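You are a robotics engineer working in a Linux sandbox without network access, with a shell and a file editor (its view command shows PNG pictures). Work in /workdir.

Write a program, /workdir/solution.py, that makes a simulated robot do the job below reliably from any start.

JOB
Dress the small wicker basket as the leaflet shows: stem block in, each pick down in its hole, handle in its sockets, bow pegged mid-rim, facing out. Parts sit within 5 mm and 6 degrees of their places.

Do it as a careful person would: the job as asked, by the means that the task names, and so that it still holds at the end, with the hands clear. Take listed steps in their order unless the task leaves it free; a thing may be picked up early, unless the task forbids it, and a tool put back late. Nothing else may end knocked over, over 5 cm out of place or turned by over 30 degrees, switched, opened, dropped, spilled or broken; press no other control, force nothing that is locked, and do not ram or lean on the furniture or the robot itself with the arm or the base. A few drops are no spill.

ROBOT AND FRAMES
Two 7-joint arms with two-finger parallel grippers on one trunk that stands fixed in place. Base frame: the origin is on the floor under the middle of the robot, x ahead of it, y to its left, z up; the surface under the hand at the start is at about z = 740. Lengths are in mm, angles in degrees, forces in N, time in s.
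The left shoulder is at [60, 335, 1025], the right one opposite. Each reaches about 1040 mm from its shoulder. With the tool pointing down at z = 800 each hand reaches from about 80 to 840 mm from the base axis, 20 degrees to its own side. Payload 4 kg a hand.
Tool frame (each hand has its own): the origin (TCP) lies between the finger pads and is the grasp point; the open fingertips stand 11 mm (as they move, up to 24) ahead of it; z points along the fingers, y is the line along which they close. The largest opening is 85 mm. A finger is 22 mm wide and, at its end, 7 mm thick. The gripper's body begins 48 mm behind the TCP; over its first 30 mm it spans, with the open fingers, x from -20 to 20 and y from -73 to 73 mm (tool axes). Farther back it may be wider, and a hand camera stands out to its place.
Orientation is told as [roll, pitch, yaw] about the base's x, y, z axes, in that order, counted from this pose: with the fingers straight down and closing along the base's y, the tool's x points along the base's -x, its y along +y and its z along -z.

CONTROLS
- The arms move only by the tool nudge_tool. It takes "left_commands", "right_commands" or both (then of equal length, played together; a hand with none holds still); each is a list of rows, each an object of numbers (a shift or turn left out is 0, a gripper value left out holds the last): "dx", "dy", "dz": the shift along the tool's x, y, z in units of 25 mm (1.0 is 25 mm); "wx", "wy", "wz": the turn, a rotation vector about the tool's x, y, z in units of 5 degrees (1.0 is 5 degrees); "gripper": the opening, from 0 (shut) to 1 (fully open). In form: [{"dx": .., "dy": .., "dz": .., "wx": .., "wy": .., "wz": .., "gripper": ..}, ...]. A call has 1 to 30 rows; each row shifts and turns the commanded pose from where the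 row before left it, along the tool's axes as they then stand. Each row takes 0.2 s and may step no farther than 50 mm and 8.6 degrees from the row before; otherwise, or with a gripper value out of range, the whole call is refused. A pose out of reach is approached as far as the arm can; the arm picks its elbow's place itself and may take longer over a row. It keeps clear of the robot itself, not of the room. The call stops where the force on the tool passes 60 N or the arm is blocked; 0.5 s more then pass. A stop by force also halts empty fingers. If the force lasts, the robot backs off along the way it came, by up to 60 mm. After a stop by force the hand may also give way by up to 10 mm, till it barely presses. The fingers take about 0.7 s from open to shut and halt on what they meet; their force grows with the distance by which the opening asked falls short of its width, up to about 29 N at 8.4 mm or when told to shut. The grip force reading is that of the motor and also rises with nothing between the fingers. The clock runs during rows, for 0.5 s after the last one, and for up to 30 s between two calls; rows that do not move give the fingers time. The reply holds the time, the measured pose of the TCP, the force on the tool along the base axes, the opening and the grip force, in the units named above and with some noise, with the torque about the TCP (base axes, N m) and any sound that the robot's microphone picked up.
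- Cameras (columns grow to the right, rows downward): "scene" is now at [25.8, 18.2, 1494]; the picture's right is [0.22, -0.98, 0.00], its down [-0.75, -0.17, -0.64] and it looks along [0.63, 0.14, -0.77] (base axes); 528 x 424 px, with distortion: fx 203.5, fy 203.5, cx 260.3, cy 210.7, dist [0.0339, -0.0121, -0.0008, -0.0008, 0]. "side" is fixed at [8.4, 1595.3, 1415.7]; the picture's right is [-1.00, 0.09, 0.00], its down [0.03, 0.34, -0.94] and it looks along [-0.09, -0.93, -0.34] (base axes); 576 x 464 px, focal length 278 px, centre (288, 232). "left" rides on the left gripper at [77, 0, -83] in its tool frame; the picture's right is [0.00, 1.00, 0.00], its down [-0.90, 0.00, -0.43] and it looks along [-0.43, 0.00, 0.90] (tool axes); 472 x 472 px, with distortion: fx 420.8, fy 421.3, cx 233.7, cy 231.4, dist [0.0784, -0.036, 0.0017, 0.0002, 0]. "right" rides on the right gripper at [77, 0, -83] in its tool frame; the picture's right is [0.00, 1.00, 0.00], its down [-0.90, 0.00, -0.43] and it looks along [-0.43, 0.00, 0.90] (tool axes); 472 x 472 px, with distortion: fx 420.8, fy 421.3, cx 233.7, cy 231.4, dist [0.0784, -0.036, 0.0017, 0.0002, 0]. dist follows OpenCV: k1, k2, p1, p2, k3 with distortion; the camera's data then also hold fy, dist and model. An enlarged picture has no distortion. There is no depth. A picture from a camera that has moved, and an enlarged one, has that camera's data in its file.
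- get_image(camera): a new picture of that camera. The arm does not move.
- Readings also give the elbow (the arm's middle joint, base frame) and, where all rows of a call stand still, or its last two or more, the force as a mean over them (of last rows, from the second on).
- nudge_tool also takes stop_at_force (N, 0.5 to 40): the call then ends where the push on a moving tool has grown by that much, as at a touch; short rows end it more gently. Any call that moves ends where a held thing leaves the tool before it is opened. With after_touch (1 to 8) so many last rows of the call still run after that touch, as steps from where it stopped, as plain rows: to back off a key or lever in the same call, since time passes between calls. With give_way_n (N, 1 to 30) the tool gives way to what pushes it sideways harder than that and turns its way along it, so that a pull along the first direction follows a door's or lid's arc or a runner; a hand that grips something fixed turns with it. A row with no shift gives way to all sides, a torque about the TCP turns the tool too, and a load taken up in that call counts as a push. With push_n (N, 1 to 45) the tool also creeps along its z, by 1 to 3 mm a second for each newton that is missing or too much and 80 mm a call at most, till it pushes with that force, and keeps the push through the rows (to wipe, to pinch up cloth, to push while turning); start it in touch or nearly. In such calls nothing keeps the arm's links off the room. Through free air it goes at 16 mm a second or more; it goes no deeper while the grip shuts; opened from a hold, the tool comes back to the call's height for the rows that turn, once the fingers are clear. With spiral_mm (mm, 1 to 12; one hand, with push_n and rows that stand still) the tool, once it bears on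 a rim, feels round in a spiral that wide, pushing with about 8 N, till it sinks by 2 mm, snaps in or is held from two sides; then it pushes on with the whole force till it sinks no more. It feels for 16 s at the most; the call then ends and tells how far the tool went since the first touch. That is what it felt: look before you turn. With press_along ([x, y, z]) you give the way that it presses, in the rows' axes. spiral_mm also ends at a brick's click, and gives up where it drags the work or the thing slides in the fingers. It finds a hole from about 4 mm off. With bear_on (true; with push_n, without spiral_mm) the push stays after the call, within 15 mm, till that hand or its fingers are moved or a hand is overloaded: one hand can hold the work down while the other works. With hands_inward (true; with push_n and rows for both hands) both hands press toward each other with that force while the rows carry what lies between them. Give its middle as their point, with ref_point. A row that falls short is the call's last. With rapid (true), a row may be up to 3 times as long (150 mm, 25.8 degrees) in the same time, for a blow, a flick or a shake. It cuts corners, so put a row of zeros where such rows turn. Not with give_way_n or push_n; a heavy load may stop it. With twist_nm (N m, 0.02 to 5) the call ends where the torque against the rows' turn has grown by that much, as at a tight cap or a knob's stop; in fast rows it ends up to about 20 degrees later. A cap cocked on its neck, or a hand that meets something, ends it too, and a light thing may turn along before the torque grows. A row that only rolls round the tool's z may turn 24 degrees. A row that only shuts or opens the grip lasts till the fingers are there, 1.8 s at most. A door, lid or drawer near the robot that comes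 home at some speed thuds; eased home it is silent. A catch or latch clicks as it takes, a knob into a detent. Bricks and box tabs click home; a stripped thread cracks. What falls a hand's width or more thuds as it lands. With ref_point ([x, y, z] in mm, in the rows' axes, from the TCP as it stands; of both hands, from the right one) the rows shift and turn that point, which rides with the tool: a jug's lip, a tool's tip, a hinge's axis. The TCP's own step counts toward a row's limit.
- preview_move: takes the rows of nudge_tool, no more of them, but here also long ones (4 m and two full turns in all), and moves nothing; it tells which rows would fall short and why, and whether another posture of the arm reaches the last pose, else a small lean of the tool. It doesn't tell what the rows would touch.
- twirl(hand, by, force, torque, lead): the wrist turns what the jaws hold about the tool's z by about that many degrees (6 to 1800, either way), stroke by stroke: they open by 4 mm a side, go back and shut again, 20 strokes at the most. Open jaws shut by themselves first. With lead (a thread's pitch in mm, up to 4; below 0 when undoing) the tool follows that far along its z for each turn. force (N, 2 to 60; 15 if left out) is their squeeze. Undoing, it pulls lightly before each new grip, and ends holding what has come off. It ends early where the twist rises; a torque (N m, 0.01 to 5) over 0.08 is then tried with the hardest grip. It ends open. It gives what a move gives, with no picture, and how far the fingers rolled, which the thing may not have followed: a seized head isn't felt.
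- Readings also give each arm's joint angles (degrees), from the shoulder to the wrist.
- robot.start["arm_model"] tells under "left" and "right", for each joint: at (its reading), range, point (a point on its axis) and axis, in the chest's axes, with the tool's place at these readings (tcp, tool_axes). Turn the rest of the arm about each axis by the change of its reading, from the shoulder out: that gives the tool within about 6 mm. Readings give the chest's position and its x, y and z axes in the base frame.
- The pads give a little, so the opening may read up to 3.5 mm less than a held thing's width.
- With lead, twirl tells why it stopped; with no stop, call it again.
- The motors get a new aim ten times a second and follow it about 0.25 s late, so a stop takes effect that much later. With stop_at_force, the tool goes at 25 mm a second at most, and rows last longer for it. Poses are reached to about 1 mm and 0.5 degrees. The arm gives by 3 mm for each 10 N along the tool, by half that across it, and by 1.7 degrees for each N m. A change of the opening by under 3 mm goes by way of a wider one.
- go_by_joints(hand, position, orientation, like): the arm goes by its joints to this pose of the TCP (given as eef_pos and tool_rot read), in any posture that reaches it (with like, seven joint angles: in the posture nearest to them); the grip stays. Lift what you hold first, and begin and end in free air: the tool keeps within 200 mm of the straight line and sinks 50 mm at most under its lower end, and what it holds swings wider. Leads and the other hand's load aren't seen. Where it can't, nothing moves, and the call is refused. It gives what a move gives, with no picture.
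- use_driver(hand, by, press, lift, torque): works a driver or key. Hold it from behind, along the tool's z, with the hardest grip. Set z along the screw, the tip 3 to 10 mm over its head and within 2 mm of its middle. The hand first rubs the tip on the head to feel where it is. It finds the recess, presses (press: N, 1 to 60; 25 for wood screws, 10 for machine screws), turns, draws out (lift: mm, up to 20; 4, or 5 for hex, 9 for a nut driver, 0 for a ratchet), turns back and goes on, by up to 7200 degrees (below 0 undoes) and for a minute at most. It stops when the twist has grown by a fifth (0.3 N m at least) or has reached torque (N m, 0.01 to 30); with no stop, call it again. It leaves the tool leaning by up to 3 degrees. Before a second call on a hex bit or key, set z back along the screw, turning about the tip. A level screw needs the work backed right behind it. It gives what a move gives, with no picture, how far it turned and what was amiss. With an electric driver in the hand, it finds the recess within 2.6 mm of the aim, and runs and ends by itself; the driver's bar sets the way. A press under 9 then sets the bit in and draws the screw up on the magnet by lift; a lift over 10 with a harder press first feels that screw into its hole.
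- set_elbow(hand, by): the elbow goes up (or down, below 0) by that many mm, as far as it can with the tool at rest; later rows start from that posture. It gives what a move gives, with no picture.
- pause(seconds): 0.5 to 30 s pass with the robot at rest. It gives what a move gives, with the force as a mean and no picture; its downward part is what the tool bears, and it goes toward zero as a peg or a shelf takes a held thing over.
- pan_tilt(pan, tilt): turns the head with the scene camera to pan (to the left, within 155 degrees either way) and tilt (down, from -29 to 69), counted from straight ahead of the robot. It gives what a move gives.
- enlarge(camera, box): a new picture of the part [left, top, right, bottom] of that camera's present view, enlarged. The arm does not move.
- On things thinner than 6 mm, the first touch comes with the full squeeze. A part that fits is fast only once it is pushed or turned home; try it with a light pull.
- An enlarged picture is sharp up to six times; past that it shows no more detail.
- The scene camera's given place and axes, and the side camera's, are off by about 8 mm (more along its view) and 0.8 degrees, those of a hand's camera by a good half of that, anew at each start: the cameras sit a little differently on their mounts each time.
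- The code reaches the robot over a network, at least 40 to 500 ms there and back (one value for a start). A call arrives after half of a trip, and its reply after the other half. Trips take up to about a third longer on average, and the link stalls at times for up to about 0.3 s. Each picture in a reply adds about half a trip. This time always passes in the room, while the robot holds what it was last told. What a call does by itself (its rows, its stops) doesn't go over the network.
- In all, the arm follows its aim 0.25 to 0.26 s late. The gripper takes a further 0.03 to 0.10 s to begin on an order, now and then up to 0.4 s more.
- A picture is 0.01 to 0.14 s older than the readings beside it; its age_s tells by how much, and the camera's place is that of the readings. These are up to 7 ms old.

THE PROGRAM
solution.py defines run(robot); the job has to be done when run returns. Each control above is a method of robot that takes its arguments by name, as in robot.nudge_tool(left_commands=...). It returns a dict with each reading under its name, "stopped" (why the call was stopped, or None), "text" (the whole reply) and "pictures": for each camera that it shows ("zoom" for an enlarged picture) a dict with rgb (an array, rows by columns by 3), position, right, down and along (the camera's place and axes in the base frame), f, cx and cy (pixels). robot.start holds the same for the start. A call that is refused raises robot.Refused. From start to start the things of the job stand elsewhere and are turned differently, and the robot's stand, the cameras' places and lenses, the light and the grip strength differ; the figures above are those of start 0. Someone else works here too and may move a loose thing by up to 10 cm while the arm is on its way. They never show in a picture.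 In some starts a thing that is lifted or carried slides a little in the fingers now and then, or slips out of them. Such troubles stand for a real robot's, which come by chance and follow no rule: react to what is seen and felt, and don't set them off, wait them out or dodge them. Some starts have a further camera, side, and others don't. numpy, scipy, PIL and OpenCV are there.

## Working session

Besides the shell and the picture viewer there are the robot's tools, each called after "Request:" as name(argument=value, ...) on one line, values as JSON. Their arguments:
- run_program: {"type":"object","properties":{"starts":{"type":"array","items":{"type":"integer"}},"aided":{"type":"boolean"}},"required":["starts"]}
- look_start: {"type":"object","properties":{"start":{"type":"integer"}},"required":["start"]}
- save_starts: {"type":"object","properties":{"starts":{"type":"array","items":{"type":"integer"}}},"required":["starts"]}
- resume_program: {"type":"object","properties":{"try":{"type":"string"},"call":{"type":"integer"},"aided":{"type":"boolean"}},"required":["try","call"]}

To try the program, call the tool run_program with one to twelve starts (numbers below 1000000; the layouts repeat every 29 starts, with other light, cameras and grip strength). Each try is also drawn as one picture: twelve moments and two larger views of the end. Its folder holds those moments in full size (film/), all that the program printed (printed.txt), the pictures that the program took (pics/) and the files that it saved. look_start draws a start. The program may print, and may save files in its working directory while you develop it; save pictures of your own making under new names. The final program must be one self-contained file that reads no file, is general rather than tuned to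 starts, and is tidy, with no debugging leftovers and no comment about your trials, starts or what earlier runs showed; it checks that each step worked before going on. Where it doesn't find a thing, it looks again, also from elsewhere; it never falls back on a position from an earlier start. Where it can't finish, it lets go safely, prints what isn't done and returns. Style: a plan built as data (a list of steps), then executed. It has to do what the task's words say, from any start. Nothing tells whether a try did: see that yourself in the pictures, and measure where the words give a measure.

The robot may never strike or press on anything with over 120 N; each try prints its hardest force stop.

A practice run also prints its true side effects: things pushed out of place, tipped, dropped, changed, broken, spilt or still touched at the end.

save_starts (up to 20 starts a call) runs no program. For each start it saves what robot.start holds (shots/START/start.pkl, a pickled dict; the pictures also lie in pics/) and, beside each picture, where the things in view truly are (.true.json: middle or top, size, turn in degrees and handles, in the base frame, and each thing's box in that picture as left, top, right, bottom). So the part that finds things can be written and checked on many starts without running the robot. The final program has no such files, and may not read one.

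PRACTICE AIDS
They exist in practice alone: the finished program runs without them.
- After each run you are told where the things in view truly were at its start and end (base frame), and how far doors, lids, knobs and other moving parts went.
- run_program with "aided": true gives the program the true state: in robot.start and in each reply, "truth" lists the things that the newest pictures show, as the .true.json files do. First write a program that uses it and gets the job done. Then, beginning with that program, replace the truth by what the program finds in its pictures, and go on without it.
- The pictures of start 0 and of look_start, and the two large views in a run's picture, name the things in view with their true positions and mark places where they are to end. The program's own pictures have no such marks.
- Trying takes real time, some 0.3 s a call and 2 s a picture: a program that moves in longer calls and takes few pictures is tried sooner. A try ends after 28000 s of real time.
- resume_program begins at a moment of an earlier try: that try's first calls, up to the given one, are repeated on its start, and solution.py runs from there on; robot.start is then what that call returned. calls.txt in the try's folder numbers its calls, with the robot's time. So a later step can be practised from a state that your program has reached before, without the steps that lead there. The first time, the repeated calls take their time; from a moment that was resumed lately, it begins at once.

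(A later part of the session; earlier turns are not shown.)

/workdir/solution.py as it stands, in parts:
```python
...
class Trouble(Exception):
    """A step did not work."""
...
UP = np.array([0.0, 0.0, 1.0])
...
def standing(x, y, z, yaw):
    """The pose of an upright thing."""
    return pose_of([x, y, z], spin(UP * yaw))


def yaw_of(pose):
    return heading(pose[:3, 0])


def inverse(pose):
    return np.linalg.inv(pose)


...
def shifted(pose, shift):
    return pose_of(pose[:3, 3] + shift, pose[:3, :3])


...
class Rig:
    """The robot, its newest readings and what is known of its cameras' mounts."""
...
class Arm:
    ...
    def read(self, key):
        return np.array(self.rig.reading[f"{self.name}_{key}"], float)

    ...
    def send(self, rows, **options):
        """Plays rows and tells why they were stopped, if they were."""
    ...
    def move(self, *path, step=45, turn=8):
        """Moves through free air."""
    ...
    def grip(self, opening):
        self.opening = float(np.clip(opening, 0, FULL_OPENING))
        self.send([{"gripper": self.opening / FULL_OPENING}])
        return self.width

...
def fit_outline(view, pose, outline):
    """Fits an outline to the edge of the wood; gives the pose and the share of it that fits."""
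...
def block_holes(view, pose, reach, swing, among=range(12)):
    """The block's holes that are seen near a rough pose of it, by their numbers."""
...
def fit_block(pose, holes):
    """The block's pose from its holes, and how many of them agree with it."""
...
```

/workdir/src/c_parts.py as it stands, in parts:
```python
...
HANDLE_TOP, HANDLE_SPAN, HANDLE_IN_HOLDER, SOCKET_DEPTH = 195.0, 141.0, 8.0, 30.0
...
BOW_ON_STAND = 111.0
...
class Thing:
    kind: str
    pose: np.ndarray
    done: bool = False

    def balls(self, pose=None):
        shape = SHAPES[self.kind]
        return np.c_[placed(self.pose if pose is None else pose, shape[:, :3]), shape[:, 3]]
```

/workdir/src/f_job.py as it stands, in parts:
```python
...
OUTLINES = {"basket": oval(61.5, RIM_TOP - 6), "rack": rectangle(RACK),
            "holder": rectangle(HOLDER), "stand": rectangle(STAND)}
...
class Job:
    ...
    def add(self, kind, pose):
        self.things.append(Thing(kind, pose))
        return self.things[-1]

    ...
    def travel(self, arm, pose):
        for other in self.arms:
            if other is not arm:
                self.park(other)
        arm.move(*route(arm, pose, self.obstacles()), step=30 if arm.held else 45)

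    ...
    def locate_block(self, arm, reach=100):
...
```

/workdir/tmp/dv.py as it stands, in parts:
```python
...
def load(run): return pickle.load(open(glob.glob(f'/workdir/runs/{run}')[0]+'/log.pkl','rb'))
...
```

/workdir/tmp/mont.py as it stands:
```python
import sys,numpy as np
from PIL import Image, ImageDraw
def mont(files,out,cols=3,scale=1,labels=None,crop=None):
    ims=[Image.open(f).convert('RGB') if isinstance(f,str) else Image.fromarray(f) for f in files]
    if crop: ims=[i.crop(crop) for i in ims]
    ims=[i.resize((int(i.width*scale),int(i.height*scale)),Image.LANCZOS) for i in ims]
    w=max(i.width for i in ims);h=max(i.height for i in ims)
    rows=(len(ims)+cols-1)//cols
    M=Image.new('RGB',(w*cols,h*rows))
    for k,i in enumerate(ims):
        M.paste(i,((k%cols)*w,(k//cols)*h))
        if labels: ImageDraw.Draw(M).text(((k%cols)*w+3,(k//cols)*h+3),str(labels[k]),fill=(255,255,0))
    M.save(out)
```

```bash
cd /workdir && cat src/e_room.py src/f_job.py dev/log.py dev/e10.py
```

```text
# ---------------------------------------------------------------- keeping clear

def fingertip(opening):
    """How far the fingertips stand ahead of the TCP."""
    return np.interp(opening, [35, 56, 70, 85], [24, 20, 16, 11])


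def hand_boxes(opening):
    """The hand as boxes in the tool frame: their middles and half sizes."""
    inner, tip = opening / 2, fingertip(opening)
    finger = [(-11, 11, inner, inner + 6.5, tip - 7, tip), (-11, 11, inner, inner + 13, tip - 39, tip - 7),
              (-20, 20, inner, inner + 32, tip - 70, tip - 41)]
    spans = finger + [(x0, x1, -y1, -y0, z0, z1) for x0, x1, y0, y1, z0, z1 in finger] + [
        (-20, 20, -68, 68, -95, -48), (-38, 38, -38, 38, -130, -95), (-55, -30, -20, 20, -125, -80),
        (35, 100, -15, 15, -118, -80), (-45, 82, -52, 52, -165, -130), (-46, 46, -46, 46, -350, -165)]
    spans = np.reshape(spans, (-1, 3, 2))
    return spans.mean(2), (spans[..., 1] - spans[..., 0]) / 2


def hand_gap(pose, opening, obstacles):
    """The least distance from the hand to some balls and to the table."""
    middles, halves = hand_boxes(opening)
    floor = (pose[2, 3] + middles @ pose[2, :3] - halves @ np.abs(pose[2, :3])).min() - TABLE
    local = (obstacles[:, :3] - pose[:3, 3]) @ pose[:3, :3]
    near = (np.abs(local[:, :2]).max(1) < 150) & (local[:, 2] < 75)
    if not near.any():
        return min(floor, 30)
    beyond = np.abs(local[near, None] - middles) - halves
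    gaps = norm(beyond.clip(0)) + beyond.max(2).clip(max=0) - obstacles[near, 3:]
    return min(floor, gaps.min(), 30)


def ball_gap(first, second):
    low, high = first[:, :3].min(0) - 60, first[:, :3].max(0) + 60
    second = second[np.all((second[:, :3] > low) & (second[:, :3] < high), 1)]
    gaps = norm(first[:, None, :3] - second[:, :3]) - first[:, 3:] - second[:, 3]
    return min(gaps.min(initial=20), (first[:, 2] - first[:, 3]).min() - TABLE)


def gap_at(arm, pose, obstacles):
    """The least distance from the hand, and what it holds, to the obstacles."""
    if arm.held is None:
        return hand_gap(pose, arm.opening, obstacles)
    return min(hand_gap(pose, arm.width, obstacles), ball_gap(arm.held.balls(pose @ arm.hold), obstacles))


def poses_along(path, pitch=12):
    for first, second in zip(path, path[1:]):
        swing = norm(spin_of(first[:3, :3].T @ second[:3, :3]))
        count = int((norm(second[:3, 3] - first[:3, 3]) + 2.5 * swing) / pitch) + 1
        for share in np.arange(1, count + 1) / count:
            yield between(first, second, share)


def route(arm, goal, obstacles):
    """Waypoints to a pose that keep the hand and its load clear and in reach."""
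    start = arm.aim
    ends = [gap_at(arm, pose, obstacles) for pose in (start, goal)]
    least_reach = min(8, arm.reach(start) - 2, arm.reach(goal) - 2)

    def passable(path):
        for pose in poses_along([start] + path):
            allowed = min(gap - 1 + 0.12 * norm(pose[:3, 3] - end[:3, 3])
                          for gap, end in zip(ends, (start, goal)))
            if arm.reach(pose) < least_reach or gap_at(arm, pose, obstacles) < min(14, allowed):
                return False
        return True

    if passable([goal]):
        return [goal]
    middle = between(start, goal, 0.5)
    facing = heading(middle[:3, 3] - arm.shoulder)
    middles = [middle] + [pose_of(middle[:3, 3], leaning(facing, tilt)) for tilt in (20, 0, 40)]
    asides = [np.zeros(3)] + [level(angle) * size for size in (60, 130) for angle in range(0, 360, 45)]
    options = []
    for rise, aside, (rank, middle) in itertools.product((0, 35, 70, 120), asides, enumerate(middles)):
        top = max(start[2, 3], goal[2, 3]) + rise
        path = [shifted(pose, UP * (top - pose[2, 3])) for pose in (start, shifted(middle, aside), goal)]
        options.append((rise + norm(aside) + 90 * min(rank, 1) + rank, path + [goal]))
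    for _, path in sorted(options, key=lambda option: option[0]):
        if min(map(arm.reach, path)) >= least_reach and passable(path):
            return path
    raise Trouble(f"no free way for the {arm.name} hand")


def plan_grasp(arms, thing, goals, lifts, drops, obstacles, sideways=(0,)):
    """Chooses how to take a thing so that it can be set down at one of the goal poses.

    `lifts` are the heights it must rise at its start and at its goal, `drops` the heights over the
    goal at which it may be let go. Gives the arm, the thing's pose in the tool frame, goal and drop.
    """
    grasp, options = GRASPS[thing.kind], []
    for goal, toward, tilt, side in itertools.product(goals, grasp.headings, range(0, 51, 5), sideways):
        axes = spin(level(toward) * side) @ leaning(toward, tilt)
        tool = pose_of(grasp.point - axes[:, 2] * grasp.ahead, axes)
        start, end = thing.pose @ tool, goal @ tool
        poses = (start, shifted(start, UP * lifts[0]), end, shifted(end, UP * lifts[1]))
        reaches = [min(60, *map(arm.reach, poses)) for arm in arms]
        if max(reaches) < 0:
            continue
        gap = min(hand_gap(shifted(start, UP * rise), grasp.width + 16, obstacles) for rise in (0, 15, 35))
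        if gap < 2:
            continue
        for drop in drops:
            tight = min(hand_gap(shifted(end, UP * (drop + rise)), width, obstacles)
                        for rise, width in ((0, grasp.width), (0, grasp.width + 6), (15, grasp.width + 6)))
            if tight > -1:
                score = (0.5 * min(gap, 10) + 1.5 * min(tight, 3) + 0.12 * max(reaches) - 0.4 * drop
                         - 0.05 * abs(tilt - 10) - 0.15 * abs(side))
                options.append((score, arms[np.argmax(reaches)], inverse(tool), goal, drop))
            if tight > 3:
                break
    if not options:
        raise Trouble(f"no way to take the {thing.kind} and set it down")
    return max(options, key=lambda option: option[0])[1:]


def plan_look(arm, point, distance, toward, obstacles):
    """A pose from which the hand's camera looks down on a point, as steeply as the reach allows."""
    options = []
    for swing, tilt, extra in itertools.product(range(-90, 91, 15), (25, 15, 35, 45, 5), (0, 40, -30)):
        pose = viewing(point, distance + extra, leaning(toward + swing, tilt))
        cost = abs(swing) / 3 + 2.5 * abs(tilt - CAMERA_DOWN_TILT) + abs(extra) / 3
        options.append((cost, pose))
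    for _, pose in sorted(options, key=lambda option: option[0]):
        if arm.reach(pose) > 12 and gap_at(arm, pose, obstacles) > 15:
            return pose
    raise Trouble(f"the {arm.name} camera cannot be brought over {np.round(point)}")


def plan_touch(arm, point, obstacles):
    """A pose at which the shut fingers' lowest edge lies on a point."""
    options = []
    for toward, tilt in itertools.product(range(-90, 91, 15), range(0, 46, 5)):
        axes = leaning(toward, tilt)
        pose = pose_of(point - axes @ [-min(tilt, 9), 0, fingertip(0)], axes)
        reach = min(arm.reach(pose), arm.reach(shifted(pose, UP * 60)))
        gap = min(hand_gap(shifted(pose, UP * rise), 0, obstacles) for rise in (-4, 25))
        turn = norm(spin_of(arm.aim[:3, :3].T @ axes))
        if reach > 0 and gap > 0:
            options.append((min(gap, 8) + 0.1 * min(reach, 30) - 0.15 * tilt - 0.02 * turn, pose))
    if not options:
        raise Trouble(f"the fingers cannot be brought to {np.round(point)}")
    return max(options, key=lambda option: option[0])[1]


def plan_showing(arm, tip, length, spots, backdrop, obstacles):
    """Up to three poses that show a held rod to the head camera from different sides."""
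    rod = tip + UP * np.linspace(-12, length, 6)[:, None]

    def shown(pose):
        if arm.reach(pose) < 15:
            return False
        points = placed(pose @ arm.hold, rod)
        side = unit(np.cross(points[-1] - points[0], backdrop.place - points[0]))
        around = points[:, None] + side * np.arange(-20, 21, 4)[:, None]
        if not backdrop.shows(around).all() or backdrop.wood(around).mean() > 0.06:
            return False
        sights = points[[1, -1], None] + unit(backdrop.place - points[0]) * np.arange(20, 420, 15)[:, None]
        return hand_gap(pose, arm.width, balls(sights, 0)) > 6 and gap_at(arm, pose, obstacles) > 12

    upright = inverse(arm.hold)[:3, :3]
    best = (-1, [])
    for spot in spots:
        facing = heading(spot - (arm.shoulder + backdrop.place) / 2)
        poses = {}
        for swing, share in itertools.product(range(-90, 91, 15), (0.3, 0, 0.65, 1)):
            toward = facing + swing
            tilted = spin(UP * (toward - heading(upright[:, 1]) - 90)) @ upright
            axes = between(pose_of(spot, leaning(toward, 0)), pose_of(spot, tilted), share)[:3, :3]
            pose = pose_of(spot - axes @ placed(arm.hold, tip), axes)
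            if swing not in poses and shown(pose):
                poses[swing] = pose
        for first, last in itertools.combinations(sorted(poses), 2):
            middle = min(poses, key=lambda swing: abs(2 * swing - first - last))
            score = min(last - first, 120) - 0.1 * (abs(first) + abs(last)) - 0.2 * abs(2 * middle - first - last)
            if score > best[0]:
                best = (score, [poses[swing] for swing in sorted({first, middle, last})])
        if best[0] > 100:
            break
    if best[0] < 35:
        raise Trouble(f"the {arm.held.kind} cannot be shown to the head camera")
    return best[1][::1 if arm.side > 0 else -1]


# ---------------------------------------------------------------- the job

OUTLINES = {"basket": oval(61.5, RIM_TOP - 6), "rack": rectangle(RACK),
            "holder": rectangle(HOLDER), "stand": rectangle(STAND)}
CALIBRATION_VIEWS = [(0, 25, 330, 0, 0), (-55, 25, 330, 50, 30), (55, 25, 330, -40, -30),
                     (25, 48, 340, 0, 0), (-25, 5, 340, 0, 0), (0, 25, 440, 70, -50)]


def note(*words):
    pass


class Job:
    def __init__(self, robot):
        self.rig = Rig(robot)
        self.arms = self.rig.arms
        self.things = []
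        self.survey_views = []
        self.block = self.basket = self.handle = self.bow = None
        self.holder = self.stand = None
        self.backdrop = None
        self.filled = {}

    # ---- moving about

    def obstacles(self, *ignored):
        held = [arm.held for arm in self.arms]
        return np.vstack([np.zeros((0, 4))] + [thing.balls() for thing in self.things
                                               if thing not in ignored and thing not in held])

    def add(self, kind, pose):
        self.things.append(Thing(kind, pose))
        return self.things[-1]

    def nearest_arm(self, point):
        return min(self.arms, key=lambda arm: norm(arm.shoulder - point))

    def park(self, arm):
        if norm(arm.aim[:3, 3] - arm.rest[:3, 3]) > 20:
            arm.move(*route(arm, arm.rest, self.obstacles()))

    def travel(self, arm, pose):
        for other in self.arms:
            if other is not arm:
                self.park(other)
        arm.move(*route(arm, pose, self.obstacles()), step=30 if arm.held else 45)

    def look(self, arm, point, distance, toward=0.0, zoom=1):
        if arm.held is None and arm.opening < FULL_OPENING:
            arm.grip(FULL_OPENING)
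        self.travel(arm, plan_look(arm, point, distance, toward, self.obstacles()))
        arm.send([{"dx": 0.0}])
        return arm.view(zoom)

    # ---- finding the things

    def get_ready(self):
        for arm in self.arms:
            arm.move(shifted(arm.aim, UP * max(0, arm.rest[2, 3] - 20 - arm.aim[2, 3])))
        for arm in self.arms:
            arm.joints_to(arm.rest, EASY_POSTURE)

    def survey(self):
        """Pictures of the whole work area from the head."""
        for arm in self.arms:
            self.park(arm)
        (near, far), (right, left) = WORK_AREA
        edges = np.linspace(right, left, 4)
        self.survey_views = [self.rig.scene_view([(near, y, TABLE) for y in sides]
                                                 + [(far, y, TABLE + 110) for y in sides])
                             for sides in zip(edges, edges[1:])]

    def rough_poses(self, kind, count=3):
        views = [View(view.picture, self.arms[0].scene_mount) for view in self.survey_views]
        yaws = np.arange(-36, 37, 6.0) if kind == "stand" else np.arange(-90, 90, 3.0)
        return [pose for _, pose in candidates(views, kind, count, yaws=yaws)]

    def calibrate(self):
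        """Finds the block and learns on its holes how the cameras really sit."""
        self.survey()
        for rough in self.rough_poses("block"):
            arm = self.nearest_arm(rough[:3, 3])
            view = self.look(arm, placed(rough, UP * BLOCK[2]), 360, yaw_of(rough))
            pose, count = fit_block(rough, block_holes(view, rough, 50, 8))
            if count >= 8:
                break
        else:
            raise Trouble("the stem block is not to be seen")
        for arm in (arm, *[other for other in self.arms if other is not arm]):
            pose = self.calibrate_arm(arm, pose)
        self.block = self.add("block", standing(*pose[:2, 3], TABLE, yaw_of(pose)))

    def calibrate_arm(self, arm, block):
        def sighting(view):
            holes = block_holes(view, block, 30, 3)
            if fit_block(block, holes)[1] < max(5, len(holes)):
                return []
            return [(view.picture, list(holes), view.project(list(holes.values())))]

        sightings = []
        top = placed(block, UP * BLOCK[2])
        facing = heading(top - arm.shoulder) / 2
        for swing, tilt, distance, x, y in CALIBRATION_VIEWS:
            poses = [viewing(top + [x, y, 0], distance, leaning(facing + swing * share + arm.side * -turn, tilt + lean))
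                     for lean in (0, 10, -10) for share, turn in ((1, 0), (1, 20), (0.5, 20), (0, 30))]
            poses = [shifted(pose, UP * max(0, TABLE + 255 - pose[2, 3])) for pose in poses]
            poses = [pose for pose in poses if arm.reach(pose) > 10]
            if poses:
                self.travel(arm, poses[0])
                arm.send([{"dx": 0.0}])
                sightings += sighting(arm.view())
        if len(sightings) < 4:
            raise Trouble("too few views of the block's holes")
        mount, block, scatter = fit_mount(block, sightings, np.array([5, 5, 5, .5, .5, .5, 50, 50, 3, 10]))
        note("calibrated", arm.name, len(sightings), mount, block[:3, 3], yaw_of(block), scatter)
        if scatter > 0.6:
            raise Trouble("the views of the block do not agree")
        arm.mount = mount
        self.park(arm)
        sightings = sighting(self.rig.scene_view(placed(block, rectangle(BLOCK, 25)[0])))
        if not sightings:
            raise Trouble("the head camera does not show the block's holes")
        arm.scene_mount, _, scatter = fit_mount(block, sightings, np.array([8, 8, 14, .8, .8, .8] + [0.01] * 4))
        note("scene", arm.scene_mount, scatter, len(sightings[0][1]))
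        return block

    def outline_pose(self, arm, kind, rough, distance):
        """Looks down on a thing's rough place and fits its outline; None where it is not there."""
        for _ in range(2):
            outline = OUTLINES[kind]
            toward = wrap(yaw_of(rough), 180)
            view = self.look(arm, placed(rough, UP * outline[0][0, 2]), distance, toward)
            pose, share = fit_outline(view, rough, outline)
            note(kind, pose[:3, 3], yaw_of(pose), share)
            if share > 0.5 and norm(pose[:2, 3] - rough[:2, 3]) < 15:
                return pose, view
            area = [(middle - 150, middle + 150) for middle in rough[:2, 3]]
            rough = candidates([view], kind, 1, area, yaw_of(rough) + np.arange(-45, 46, 3.0))[0][1]
        return None, None

    def find(self, kind, distance, count=1):
        found = []
        for rough in self.rough_poses(kind, count + 2):
            pose, view = self.outline_pose(self.nearest_arm(rough[:3, 3]), kind, rough, distance)
            if pose is not None:
                found.append((self.add(kind, pose), view))
            if len(found) == count:
                return found
        raise Trouble(f"the {kind} is not to be seen")

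    def find_racks(self):
        for rack, view in self.find("rack", 420, 2):
            for foot in placed(rack.pose, RACK_HOLES):
                kind, certainty = head_kind(view, foot, yaw_of(rack.pose))
                note(kind, certainty)
                if certainty > 0.3:
                    self.add(kind, standing(*foot, yaw_of(rack.pose)))

    def find_handle(self):
        self.holder = self.find("holder", 450)[0][0]
        self.handle = self.add("handle", shifted(self.holder.pose, UP * HANDLE_IN_HOLDER))

    def find_bow(self):
        self.stand = self.find("stand", 370)[0][0]
        self.bow = self.add("bow", shifted(self.stand.pose, UP * BOW_ON_STAND))

    def find_basket(self):
        self.basket = self.find("basket", 340)[0][0]

    def locate_basket(self, arm):
        pose, _ = self.outline_pose(arm, "basket", self.basket.pose, 340)
        if pose is None:
            raise Trouble("the basket is not to be seen")
        self.basket.pose = pose

    def locate_block(self, arm, reach=100):
        rough = self.block.pose
        view = self.look(arm, placed(rough, UP * BLOCK[2]), 340, yaw_of(rough))
        pose, count = fit_block(rough, block_holes(view, rough, reach, 10))
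        note("block", pose[:3, 3], yaw_of(pose), count)
        if count < 8:
            raise Trouble("the stem block is not to be seen")
        self.block.pose = pose

    # ---- handling

    def take(self, arm, thing, hold, lift):
        grasp = GRASPS[thing.kind]
        tool = thing.pose @ inverse(hold)
        self.travel(arm, shifted(tool, UP * 60))
        arm.grip(grasp.width + 16)
        arm.move(shifted(tool, UP * 35), step=15)
        if arm.feel(tool, 6):
            arm.move(shifted(tool, UP * 60))
            raise Trouble(f"the fingers met something on their way to the {thing.kind}")
        arm.settle(tool, tolerance=1.0)
        width = arm.grip(grasp.width - grasp.squeeze)
        note("gripped", thing.kind, width, arm.read("grasp_force"), arm.read("wrist_force"))
        if not 0.6 * grasp.width < width < grasp.width + 6:
            arm.grip(grasp.width + 16)
            arm.move(shifted(tool, UP * 60))
            raise Trouble(f"the fingers did not get the {thing.kind}")
        arm.held, arm.hold = thing, inverse(arm.pose) @ thing.pose
        arm.move(shifted(tool, UP * 36), step=8)
        arm.move(shifted(tool, UP * lift), step=25)

    def release(self, arm, rise):
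        thing, width = arm.held, GRASPS[arm.held.kind].width
        arm.held = None
        arm.grip(width + 6)
        arm.send([{"dx": 0.0}] * 2)
        arm.move(shifted(arm.aim, UP * rise), step=15)
        return thing

    def measure_hold(self, arm, tips, radius, length):
        """Shows a held thing's rods to the head camera and corrects its pose in the hand."""
        spots = [placed(self.basket.pose, [-ahead, aside * arm.side, 30])
                 for aside in (40, 90, 0, -50) for ahead in (160, 135, 200)]
        backdrop = View(self.backdrop.picture, arm.scene_mount)
        sightings = []
        for tip in tips:
            for pose in plan_showing(arm, tip, length, spots, backdrop, self.obstacles()):
                self.travel(arm, pose)
                arm.send([{"dx": 0.0}])
                thing = arm.pose @ arm.hold
                view = self.rig.scene_view(placed(thing, [tip - UP * 40, tip + UP * (length + 30)]), arm.scene_mount)
                view.cast = backdrop.cast
                seen = find_rod(view, placed(thing, tip), thing[:3, 2], radius, length, 22)
                if seen:
                    sightings.append((arm.pose, view.place, tip, seen))
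        if len(sightings) < 2 * len(tips):
            raise Trouble(f"the held {arm.held.kind} is not to be seen")
        hold, misfit = fit_hold(arm.hold, np.array(GRASPS[arm.held.kind].point, float), sightings)
        change = inverse(arm.hold) @ hold
        note("hold", len(sightings), placed(change, tips) - tips, spin_of(change[:3, :3]), misfit)
        arm.hold = hold

    def touch(self, arm, point, ignored, force=5):
        """Presses lightly on a thing's top with the shut fingers; gives how far over the point it is."""
        pose = plan_touch(arm, point, self.obstacles(ignored))
        self.travel(arm, shifted(pose, UP * 45))
        arm.grip(0)
        arm.move(shifted(pose, UP * 30), step=15)
        met = arm.feel(shifted(pose, UP * -12), force, step=4)
        height = arm.pose[2, 3] - pose[2, 3] if met else -np.inf
        note("touch", height, arm.read("wrist_force"))
        arm.move(shifted(pose, UP * 70), step=20)
        return height

    # ---- the steps

    def seat_block(self):
        block = self.block
        arm, hold, _, drop = plan_grasp(self.arms, block, [shifted(self.basket.pose, UP * BASKET_FLOOR)],
                                        (60, 120), range(20, 46, 2), self.obstacles(block))
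        self.locate_basket(arm)
        self.locate_block(arm)
        self.take(arm, block, hold, 60)
        seat = shifted(self.basket.pose, UP * BASKET_FLOOR)
        tool = seat @ inverse(arm.hold)
        self.travel(arm, shifted(tool, UP * 120))
        arm.move(shifted(tool, UP * (drop + 15)), step=15)
        arm.feel(shifted(tool, UP * drop), 6)
        arm.settle(arm.aim)
        block.pose = seat
        self.release(arm, 90)
        self.locate_block(arm, 15)
        note("seated", (inverse(seat) @ block.pose)[:3, 3], yaw_of(inverse(seat) @ block.pose))
        for other in self.arms:
            self.park(other)
        self.backdrop = self.rig.scene_view(placed(self.basket.pose, [(x, y, 0) for x in (-290, 0) for y in (-200, 200)]))

    def locate_hole(self, arm, number):
        rough = self.block.pose
        view = self.look(arm, placed(rough, BLOCK_HOLES[number]), 340, yaw_of(rough))
        empty = [index for index in range(12) if index not in self.filled]
        holes = block_holes(view, rough, 5, 0, empty)
        if number not in holes:
            raise Trouble("the hole is not to be seen")
        note("hole", number, len(holes), holes[number] - placed(rough, BLOCK_HOLES[number]))
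        return standing(*(holes[number] - UP * HOLE_DEPTH), yaw_of(rough))

    def plant(self, number):
        kind = LEAFLET[number]
        seat = self.block.pose @ pose_of(BLOCK_HOLES[number] - UP * HOLE_DEPTH)
        pick = min((thing for thing in self.things if thing.kind == kind and not thing.done),
                   key=lambda thing: norm(thing.pose[:3, 3] - seat[:3, 3]))
        carry = TABLE + RIM_TOP + 18
        arm, hold, _, drop = plan_grasp(self.arms, pick, [seat], (70, carry - seat[2, 3]),
                                        range(0, 25, 3), self.obstacles(pick))
        tool = inverse(hold)
        note("plant", number, kind, arm.name, "az", heading(tool[:3, 1]) + 90, "tilt", np.degrees(np.arccos(-tool[2, 2])), "drop", drop)
        seat = self.locate_hole(arm, number)
        self.take(arm, pick, hold, 70)
        self.measure_hold(arm, np.zeros((1, 3)), 3, 75)
        tool, tip = seat @ inverse(arm.hold), arm.hold[:3, 3]
        self.travel(arm, shifted(tool, UP * (carry - seat[2, 3])))
        arm.move(shifted(tool, UP * (HOLE_DEPTH + 6)), step=15)
        arm.settle(shifted(tool, UP * (HOLE_DEPTH + 3)), tip)
        note("settled", placed(arm.pose, tip) - seat[:3, 3])
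        met = arm.feel(shifted(tool, UP * (drop - 3 * (drop == 0))), 4, step=3)
        note("in", met, placed(arm.pose, tip) - seat[:3, 3], arm.read("wrist_force"))
        if placed(arm.pose, tip)[2] - seat[2, 3] > HOLE_DEPTH - 7:
            raise Trouble("the stem missed its hole")
        pick.pose, pick.done, self.filled[number] = seat, True, pick
        self.release(arm, 60)
        self.touch(arm, placed(seat, UP * LENGTHS[kind]), pick)

    def fit_handle(self):
        handle = self.handle
        seats = [self.basket.pose @ standing(0, 0, SOCKETS[0, 2] - SOCKET_DEPTH, yaw) for yaw in (-90, 90)]
        arm, hold, seat, _ = plan_grasp(self.arms, handle, seats, (50, 100), (0,), self.obstacles(handle),
                                        sideways=range(-40, 41, 10))
        relative = inverse(self.basket.pose) @ seat
        self.locate_basket(arm)
        for socket in placed(self.basket.pose, SOCKETS):
            self.look(arm, socket, 290, yaw_of(self.basket.pose), 3)
        self.take(arm, handle, hold, 50)
        tips = np.array([(HANDLE_SPAN, 0, 0), (-HANDLE_SPAN, 0, 0)])
        self.measure_hold(arm, tips, 4.5, 26)
        seat = self.basket.pose @ relative
        tool, tips = seat @ inverse(arm.hold), placed(arm.hold, tips)
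        self.travel(arm, shifted(tool, UP * 100))
        arm.move(shifted(tool, UP * (SOCKET_DEPTH + 10)), step=15)
        arm.settle(shifted(tool, UP * (SOCKET_DEPTH + 4)), tips)
        note("settled", placed(arm.pose, tips) - placed(tool, tips))
        met = arm.feel(shifted(tool, UP * -8), 6, step=3)
        note("in", met, placed(arm.pose, tips) - placed(tool, tips), arm.read("wrist_force"))
        handle.pose = seat
        self.release(arm, 60)

    def peg_bow(self):
        bow = self.bow
        relative = pose_of([-RIM_RADIUS, 0, RIM_TOP])
        arm, hold, _, _ = plan_grasp(self.arms, bow, [self.basket.pose @ relative], (70, 70), (0,), self.obstacles(bow))
        tool = inverse(hold)
        note("bow", arm.name, "az", heading(tool[:3, 1]) + 90, "tilt", np.degrees(np.arccos(-tool[2, 2])))
        self.take(arm, bow, hold, 70)
        arm.view()
        seat = self.basket.pose @ relative
        tool = seat @ inverse(arm.hold)
        self.travel(arm, shifted(tool, UP * 70))
        self.rig.scene_view(placed(seat, [(0, -60, -40), (0, 60, 110)]))
        arm.settle(shifted(tool, UP * 58))
        met = arm.feel(shifted(tool, UP * -8), 8, step=4)
        note("in", met, arm.pose[:3, 3] - tool[:3, 3], arm.read("wrist_force"))
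        bow.pose = seat
        self.release(arm, 60)

    def finish(self):
        for arm in self.arms:
            self.park(arm)
        self.rig.scene_view(placed(self.basket.pose, [(0, -170, 0), (0, 170, 280)]))


import pickle, traceback, time
LOG=[]; TAG=['']; RIG=[None]
OUT=open('out.txt','w')
def note(*w):
    t=RIG[0].reading.get('time_s',0) if RIG[0] else 0
    print('%4.0f'%t,*[('%.2f'%x if isinstance(x,float) else str(x).replace('\n','')) for x in w],file=OUT,flush=True)
_pic=Rig.picture
def _logged(self,camera,box=None):
    p=_pic(self,camera,box)
    LOG.append(dict(cam=camera,box=box,pic=p,pose={a.name:a.pose for a in self.arms},truth=self.reading.get('truth'),tag=TAG[0],t=self.reading.get('time_s'),
       mount={a.name:(a.mount.copy(),a.scene_mount.copy()) for a in self.arms},hold={a.name:(a.held.kind,a.hold.copy()) for a in self.arms if a.held}))
    return p
Rig.picture=_logged
_call=Rig.call
def _called(self,control,**k):
    RIG[0]=self
    r=_call(self,control,**k)
    st=r.get('stopped')
    if st and 'as much as was asked' not in st: note('STOP',control,st)
    for key in r:
        if 'sound' in key or 'heard' in key: note('SOUND',key,r[key])
    return r
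Rig.call=_called
def save(): pickle.dump(LOG,open('log.pkl','wb'))
def truth(rig,name): return [t for t in rig.reading.get('truth') or [] if name in t['name']]
np.set_printoptions(precision=1,suppress=True,linewidth=170)

def run(robot):
    job=Job(robot)
    plan=[(job.get_ready,),(job.calibrate,),(job.find_racks,),(job.find_handle,),(job.find_bow,),(job.find_basket,),(job.seat_block,)]
    plan+=[(job.plant,i) for i in (2,3,1,4,0,5,7,10,6,11,9,8)]+[(job.fit_handle,),(job.peg_bow,),(job.finish,)]
    try:
        for f,*a in plan:
            TAG[0]=f.__name__+str(a); note('==',TAG[0]); f(*a)
    except Exception:
        note(traceback.format_exc()[-900:])
    save()
```

View /workdir/start0/pics/000_scene.png

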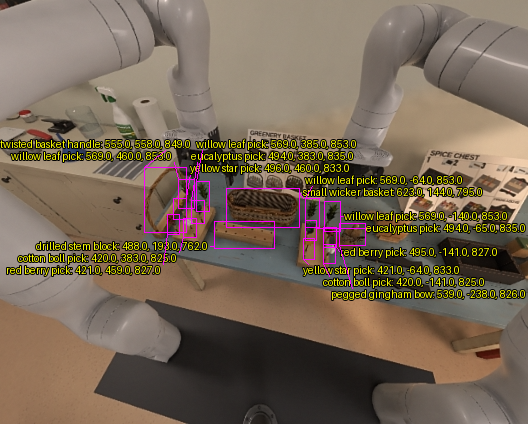

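```bash
cd /workdir && ls runs | tail -20 && cat runs/013*/out.txt && cat tmp/dv.py tmp/show.py && ls runs/013*/ && tail -5 runs/013*/calls.txt | cut -c1-300
```

```text
006_start0
007_start0
008_start0
009_start0
009_start3
010_start0
011_start1
011_start17
011_start20
011_start24
011_start31
011_start33
011_start45
011_start52
011_start55
011_start6
011_start8
011_start9
012_start0
013_start0
   0 == get_ready[]
  15 == calibrate[]
  42 calibrated left 5 [ 1.3 -2.5 -3.8 -0.2  0.   0.3] [487.5 193.  738.8] -0.33 0.13
  46 scene [-6.4 -3.4 -7.4  0.1  0.3  0.1] 0.10 12
  69 calibrated right 6 [-5.6 -0.4 -0.3 -0.2 -0.   0.3] [488.1 191.9 739.8] -0.23 0.14
  73 scene [-4.1 -4.5 -7.8  0.1  0.2  0. ] 0.09 12
  73 == find_racks[]
  80 rack [ 495.2 -102.6  740. ] -0.19 0.64
  86 rack [494.6 422.5 740. ] -0.19 0.65
  86 cotton 1.00
  86 star 0.87
  86 berry 1.00
  86 eucalyptus 1.00
  86 willow 0.97
  86 willow 1.00
  86 cotton 1.00
  86 berry 0.98
  86 eucalyptus 0.97
  86 star 0.74
  86 willow 0.98
  86 willow 0.99
  86 == find_handle[]
  91 holder [554.5 555.2 740. ] -0.22 0.53
  91 == find_bow[]
  98 stand [ 545.4 -235.8  740. ] -0.13 0.90
  98 == find_basket[]
 107 basket [622.3 144.5 740. ] 2.81 1.00
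 107 == seat_block[]
 115 basket [622.8 143.3 740. ] 2.92 0.99
 118 block [488.1 192.  740. ] -0.22 12
 127 Traceback (most recent call last):  File "solution.py", line 1264, in run    TAG[0]=f.__name__+str(a); note('==',TAG[0]); f(*a)                                                 ~^^^^  File "solution.py", line 1133, in seat_block    self.take(arm, block, hold, 60)    ~~~~~~~~~^^^^^^^^^^^^^^^^^^^^^^  File "solution.py", line 1070, in take    raise Trouble(f"the fingers met something on their way to the {thing.kind}")<run_path>.Trouble: the fingers met something on their way to the block
import sys,glob,pickle,time,os
sys.path.insert(0,'/workdir/tmp')
from mont import mont
for _f in sorted(glob.glob('/workdir/src/*.py')): exec(open(_f).read())
np.set_printoptions(precision=2,suppress=True,linewidth=170)
def load(run): return pickle.load(open(glob.glob(f'/workdir/runs/{run}')[0]+'/log.pkl','rb'))
def u8(a,lo=0,hi=255):
    a=(np.clip((np.asarray(a,float)-lo)/(hi-lo),0,1)*255).astype(np.uint8)
    return np.ascontiguousarray(a if a.ndim==3 else np.dstack([a]*3))
def tr(e,name): return [t for t in e['truth'] if name in t['name']]
S11=[1,6,8,9,17,20,24,31,33,45,52,55]
import sys,glob,re
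sys.path.insert(0,'/workdir/tmp')
from mont import mont
# show.py run cols scale [idx...]
run=sys.argv[1]
d=sorted(glob.glob(f'/workdir/runs/{run}*'))[0] if run!='last' else sorted(glob.glob('/workdir/runs/*'))[-1]
cols=int(sys.argv[2]);sc=float(sys.argv[3])
f=[x for x in sorted(glob.glob(d+'/pics/*.png')) if '/000_' not in x]
if len(sys.argv)>4:
    sel=[]
    for a in sys.argv[4:]:
        if ':' in a:
            lo,hi=a.split(':'); sel+=f[int(lo) if lo else None:int(hi) if hi else None]
        else: sel.append(f[int(a)])
    labs=[f'{f.index(x)} '+x.split('/')[-1] for x in sel]; f=sel
else: labs=[f'{i} '+x.split('/')[-1] for i,x in enumerate(f)]
mont(f,'/workdir/tmp/a.png',cols,sc,labs); print(d,len(f))
calls.txt
film
film.png
log.pkl
out.txt
pics
printed.txt
solution.py
76 121.6 s nudge_tool
77 122.9 s nudge_tool
78 124.0 s nudge_tool
79 126.2 s nudge_tool
80 127.3 s nudge_tool
```

```bash
cd /workdir && python - <<'EOF'
import re
p='src/c_parts.py'; s=open(p).read()
s=s.replace('''    pose: np.ndarray
    done: bool = False
''','''    pose: np.ndarray
    support: "Thing" = None
    done: bool = False
''')
open(p,'w').write(s)

p='src/f_job.py'; s=open(p).read()
s=s.replace('''    def add(self, kind, pose):
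        self.things.append(Thing(kind, pose))
        return self.things[-1]
''','''    def add(self, kind, pose, support=None):
        self.things.append(Thing(kind, pose, support))
        return self.things[-1]

    def relocate(self, thing, pose):
        """Notes a thing's new pose; what stands in it goes along."""
        change = pose @ inverse(thing.pose)
        thing.pose = pose
        for other in self.things:
            if other.support is thing:
                self.relocate(other, change @ other.pose)
''')
s=s.replace("self.add(kind, standing(*foot, yaw_of(rack.pose)))","self.add(kind, standing(*foot, yaw_of(rack.pose)), rack)")
s=s.replace("UP * HANDLE_IN_HOLDER))","UP * HANDLE_IN_HOLDER), self.holder)")
s=s.replace("UP * BOW_ON_STAND))","UP * BOW_ON_STAND), self.stand)")
s=s.replace('''        self.travel(arm, shifted(tool, UP * 60))
        arm.grip(grasp.width + 16)
        arm.move(shifted(tool, UP * 35), step=15)
''','''        self.travel(arm, shifted(tool, UP * 60))
        arm.send([{"dx": 0.0}])
        view = arm.view()
        if thing.kind == "block":
            pose, count = fit_block(thing.pose, block_holes(view, thing.pose, 6, 2))
            note("hover", count, pose[:3, 3] - thing.pose[:3, 3])
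            if count < 4:
                raise Trouble("the block has been moved")
        else:
            pose, share = fit_outline(view, thing.support.pose, OUTLINES[thing.support.kind])
            note("hover", share, pose[:3, 3] - thing.support.pose[:3, 3])
        arm.grip(grasp.width + 16)
        arm.move(shifted(tool, UP * 35), step=15)
''')
s=s.replace('''        arm.held, arm.hold = thing, inverse(arm.pose) @ thing.pose
''','''        arm.held, arm.hold, thing.support = thing, inverse(arm.pose) @ thing.pose, None
''')
s=s.replace("self.locate_block(arm)\n        self.take","self.locate_block(arm, 110)\n        self.take")
open(p,'w').write(s)
EOF
cat > dev/log.py <<'EOF'


import pickle, traceback, time, os
LOG=[]; TAG=['']; RIG=[None]; CALLS=[0]
OUT=open('out.txt','w')
def note(*w):
    t=RIG[0].reading.get('time_s',0) if RIG[0] else 0
    print('%4.0f'%t,*[('%.2f'%x if isinstance(x,float) else str(x).replace('\n','')) for x in w],file=OUT,flush=True)
_pic=Rig.picture
def _logged(self,camera,box=None):
    p=_pic(self,camera,box)
    LOG.append(dict(cam=camera,box=box,pic=p,pose={a.name:a.pose for a in self.arms},truth=self.reading.get('truth'),tag=TAG[0],t=self.reading.get('time_s'),
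       mount={a.name:(a.mount.copy(),a.scene_mount.copy()) for a in self.arms},hold={a.name:(a.held.kind,a.hold.copy()) for a in self.arms if a.held},
       things=[(t.kind,t.pose.copy(),t.done) for t in JOB[0].things] if JOB[0] else []))
    note('  pic',len(LOG)-1,camera) if VERBOSE else None
    return p
Rig.picture=_logged
_call=Rig.call
JOB=[None]; VERBOSE=False
def _called(self,control,**k):
    RIG[0]=self; CALLS[0]+=1
    r=_call(self,control,**k)
    st=r.get('stopped')
    if st and 'as much as was asked' not in st: note('STOP',control,st)
    for key in r:
        if 'sound' in key or 'heard' in key: note('SOUND',key,r[key])
    return r
Rig.call=_called
def save(): pickle.dump(LOG,open('log.pkl','wb'))
def truth(rig,name): return [t for t in rig.reading.get('truth') or [] if name in t['name']]
np.set_printoptions(precision=1,suppress=True,linewidth=170)

def _flat(o,memo):
    if id(o) in memo: return ('ref',id(o))
    if isinstance(o,(Job,Rig,Arm,Thing,View)):
        memo[id(o)]=1
        return ('obj',type(o).__name__,id(o),{k:_flat(v,memo) for k,v in vars(o).items() if k!='robot'})
    if isinstance(o,list): return ('list',[_flat(v,memo) for v in o])
    if isinstance(o,dict) and any(isinstance(v,(Thing,View)) for v in o.values()): return ('dict',{k:_flat(v,memo) for k,v in o.items()})
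    if isinstance(o,dict): return ('val',{k:(dict(v) if isinstance(v,dict) else v) for k,v in o.items() if k!='pictures'})
    return ('val',o)
def _unflat(f,memo):
    if f[0]=='ref': return memo[f[1]]
    if f[0]=='obj':
        o=object.__new__(globals()[f[1]]); memo[f[2]]=o
        for k,v in f[3].items(): o.__dict__[k]=_unflat(v,memo)
        return o
    if f[0]=='list': return [_unflat(v,memo) for v in f[1]]
    if f[0]=='dict': return {k:_unflat(v,memo) for k,v in f[1].items()}
    return f[1]
def snapshot(job,index):
    pickle.dump((_flat(job,{}),CALLS[0]),open(f'state{index}.pkl','wb'))
def restore(robot,run,index):
    f,CALLS[0]=pickle.load(open(f'/workdir/runs/{run}/state{index}.pkl','rb'))
    job=_unflat(f,{}); job.rig.robot=robot; job.rig.reading.update(robot.start)
    return job
EOF
cat > dev/e10.py <<'EOF'

RESUME=None
def run(robot):
    job=restore(robot,*RESUME) if RESUME else Job(robot)
    JOB[0]=job
    plan=[(job.get_ready,),(job.calibrate,),(job.find_racks,),(job.find_handle,),(job.find_bow,),(job.find_basket,),(job.seat_block,)]
    plan+=[(job.plant,i) for i in (2,3,1,4,0,5,7,10,6,11,9,8)]+[(job.fit_handle,),(job.peg_bow,),(job.finish,)]
    try:
        for i,(f,*a) in enumerate(plan):
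            if RESUME and i<RESUME[1]: continue
            TAG[0]=f.__name__+str(a); note('==',i,TAG[0],'call',CALLS[0],'pic',len(LOG)); snapshot(job,i)
            for attempt in range(2):
                try:
                    f(*a); break
                except Trouble as t:
                    note('TROUBLE',t)
                    if attempt or any(a.held for a in job.arms): raise
    except Exception:
        note(traceback.format_exc()[-900:])
    save()
EOF
cat > mk.sh <<'EOF'
#!/bin/bash
# mk.sh [RUN STEP]
cd /workdir; cat src/*.py dev/log.py ${DEV:-dev/e10.py} > solution.py
if [ -n "$1" ]; then sed -i "s/^RESUME=None/RESUME=('$1',$2)/" solution.py; fi
python -c "import ast;ast.parse(open('solution.py').read())"
EOF
chmod +x mk.sh; ./mk.sh
```

```text
(no output)
```

Request:
run_program(starts=[0], aided=true)

```text
start 0: the program ran to its end; ended at 472 s after 310 calls; force stops 0; side effects: gum pick is still touched; picture: runs/014_start0/film.png
truly, at the start (base frame, mm): small wicker basket middle [623.0, 144.0, 795.0], turned -87.0 degrees; drilled stem block middle [488.0, 193.0, 762.0], turned -90.0 degrees; red berry pick middle [495.0, -141.0, 827.0], turned -90.0 degrees; cotton boll pick middle [420.0, 383.0, 825.0], turned -90.0 degrees; yellow star pick middle [421.0, -64.0, 833.0], turned -90.0 degrees; yellow star pick middle [496.0, 460.0, 833.0], turned -90.0 degrees; cotton boll pick middle [420.0, -141.0, 825.0], turned -90.0 degrees; red berry pick middle [421.0, 459.0, 827.0], turned -90.0 degrees; eucalyptus pick middle [494.0, 383.0, 835.0], turned -90.0 degrees; willow leaf pick middle [569.0, -64.0, 853.0], turned -90.0 degrees; willow leaf pick middle [569.0, 460.0, 853.0], turned -90.0 degrees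; willow leaf pick middle [569.0, -140.0, 853.0], turned -90.0 degrees; willow leaf pick middle [569.0, 385.0, 853.0], turned -90.0 degrees; eucalyptus pick middle [494.0, -65.0, 835.0], turned -90.0 degrees; twisted basket handle middle [555.0, 558.0, 849.0], turned 0.0 degrees; pegged gingham bow middle [539.0, -238.0, 826.0], turned -90.0 degrees
truly, at the end (base frame, mm): small wicker basket middle [623.0, 144.0, 795.0], turned -87.0 degrees; drilled stem block middle [622.0, 145.0, 768.0], turned -87.0 degrees; red berry pick middle [495.0, -141.0, 827.0], turned -90.0 degrees; cotton boll pick middle [420.0, 383.0, 825.0], turned -90.0 degrees; yellow star pick middle [421.0, -64.0, 833.0], turned -90.0 degrees; yellow star pick middle [496.0, 460.0, 833.0], turned -90.0 degrees; cotton boll pick middle [420.0, -141.0, 825.0], turned -90.0 degrees; red berry pick middle [421.0, 459.0, 827.0], turned -90.0 degrees; eucalyptus pick middle [634.0, 240.0, 842.0], turned -87.0 degrees; willow leaf pick middle [638.0, 158.0, 860.0], turned -85.0 degrees; willow leaf pick middle [646.0, 72.0, 860.0], turned -86.0 degrees; willow leaf pick middle [640.0, 116.0, 860.0], turned -88.0 degrees; willow leaf pick middle [639.0, 196.0, 860.0], turned -92.0 degrees; eucalyptus pick middle [641.0, 32.0, 876.0], turned -87.0 degrees; twisted basket handle middle [555.0, 558.0, 849.0], turned 0.0 degrees; pegged gingham bow middle [539.0, -238.0, 826.0], turned -90.0 degrees
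```

```bash
cd /workdir && sed -n '/seat_block/,$p' runs/014*/out.txt
```

```text
 105 == 6 seat_block[] call 68 pic 23
 116 basket [622.8 143.2 740. ] 3.06 1.00
 120 block [488.  191.9 740. ] -0.05 12
 124 hover 9 [-0.2 -0.7  0. ]
 132 gripped block 55.80 28.8 [-0.7 -0.4  0.2]
 151 block [622.6 143.6 746. ] 2.44 12
 151 seated [-0.2  0.3  0. ] -0.62
 155 == 7 plant[2] call 98 pic 28
 155 plant 2 willow left az -40.00 tilt 10.00 drop 0
 160 hole 2 12 [-0.4  0.9  0. ]
 164 hover 0.44 [0.9 1.1 0. ]
 170 gripped willow 40.60 29.1 [-0.8  0.6  0.3]
 184 hold 3 [[1.9 2.9 1.3]] [ 0.4 -1.2 -0. ] 0.89
 193 settled [ 0.6  0.1 37.6]
 196 in True [-0.1 -0.5  1.8] [-0.2 -0.5  1.2]
 206 touch 1.00 [ 0.7 -0.3  0.8]
 208 == 8 plant[3] call 135 pic 33
 208 plant 3 willow left az -80.00 tilt 25.00 drop 0
 213 hole 3 10 [-0.3  1.9  0. ]
 217 hover 0.75 [-0.7  0.7  0. ]
 224 gripped willow 39.00 29.0 [ 0.1 -0.7  0.7]
 238 hold 3 [[-1.6  0.1  0.8]] [-0.3  0.4 -0. ] 0.21
 245 settled [-0.4 -0.1 38.4]
 249 in True [ 2.1 -0.5  1.9] [ 1.2 -0.4  0.9]
 259 touch 0.56 [0.5 0.2 1.5]
 261 == 9 plant[1] call 170 pic 38
 261 plant 1 willow left az -70.00 tilt 10.00 drop 0
 267 hole 1 7 [-0.6  1.7  0. ]
 270 hover 0.58 [ 0.6 -3.2  0. ]
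 278 gripped willow 38.50 29.2 [-0.1 -0.7 -0.2]
 291 hold 3 [[ 0.6 -1.4  0. ]] [-0.9 -0.4 -0. ] 0.10
 300 settled [-0.   0.6 37.6]
 304 in True [0.2 0.8 1. ] [-0.3  0.3  0.7]
 314 touch -6.30 [-0.2  1.4  1.3]
 316 == 10 plant[4] call 207 pic 43
 316 plant 4 willow left az -50.00 tilt 15.00 drop 0
 321 hole 4 5 [-0.7  1.8  0. ]
 327 hover 0.64 [0.8 0.8 0. ]
 334 gripped willow 36.20 28.4 [-1.5 -1.7  3.1]
 348 hold 3 [[-0.6  0.9  0.3]] [ 0.3  0.  -0. ] 0.21
 357 settled [ 0.5 -0.1 38. ]
 361 in True [-0.7  0.5  1.6] [ 0.6 -0.1  0.1]
 371 touch -1.00 [ 0.4 -0.1  0.4]
 372 == 11 plant[0] call 245 pic 48
 372 plant 0 eucalyptus left az -90.00 tilt 10.00 drop 0
 380 hole 0 5 [-1.1  1.8  0. ]
 384 hover 0.61 [ 0.3 -0.5  0. ]
 391 gripped eucalyptus 31.00 29.3 [-1.1  0.  -0.6]
 404 hold 3 [[ 0.9 -0.4  0.4]] [ 0.4 -0.6  0. ] 0.15
 414 settled [-0.2  0.6 37.9]
 418 in True [ 0.1 -1.4  1.4] [-0.1  0.9  1.2]
 428 touch -5.40 [ 0.1 -0.3  1.6]
 430 == 12 plant[5] call 283 pic 53
 430 plant 5 eucalyptus right az 70.00 tilt 25.00 drop 0
 438 hole 5 4 [-0.3  0.9  0. ]
 442 hover 0.93 [-0.3  0.2  0. ]
 449 gripped eucalyptus 30.90 29.0 [0.2 0.1 0.9]
 462 hold 3 [[-0.9  0.7  0.9]] [ 0.4 -0.5  0. ] 0.20
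 470 settled [ 0.3  0.5 37.8]
 472 in True [ 0.7  0.6 36.3] [-0.3  0.2 -0.2]
 472 TROUBLE the stem missed its hole
 472 Traceback (most recent call last):  File "solution.py", line 1317, in run    f(*a); break    ~^^^^  File "solution.py", line 1198, in plant    raise Trouble("the stem missed its hole")<run_path>.Trouble: the stem missed its hole
```

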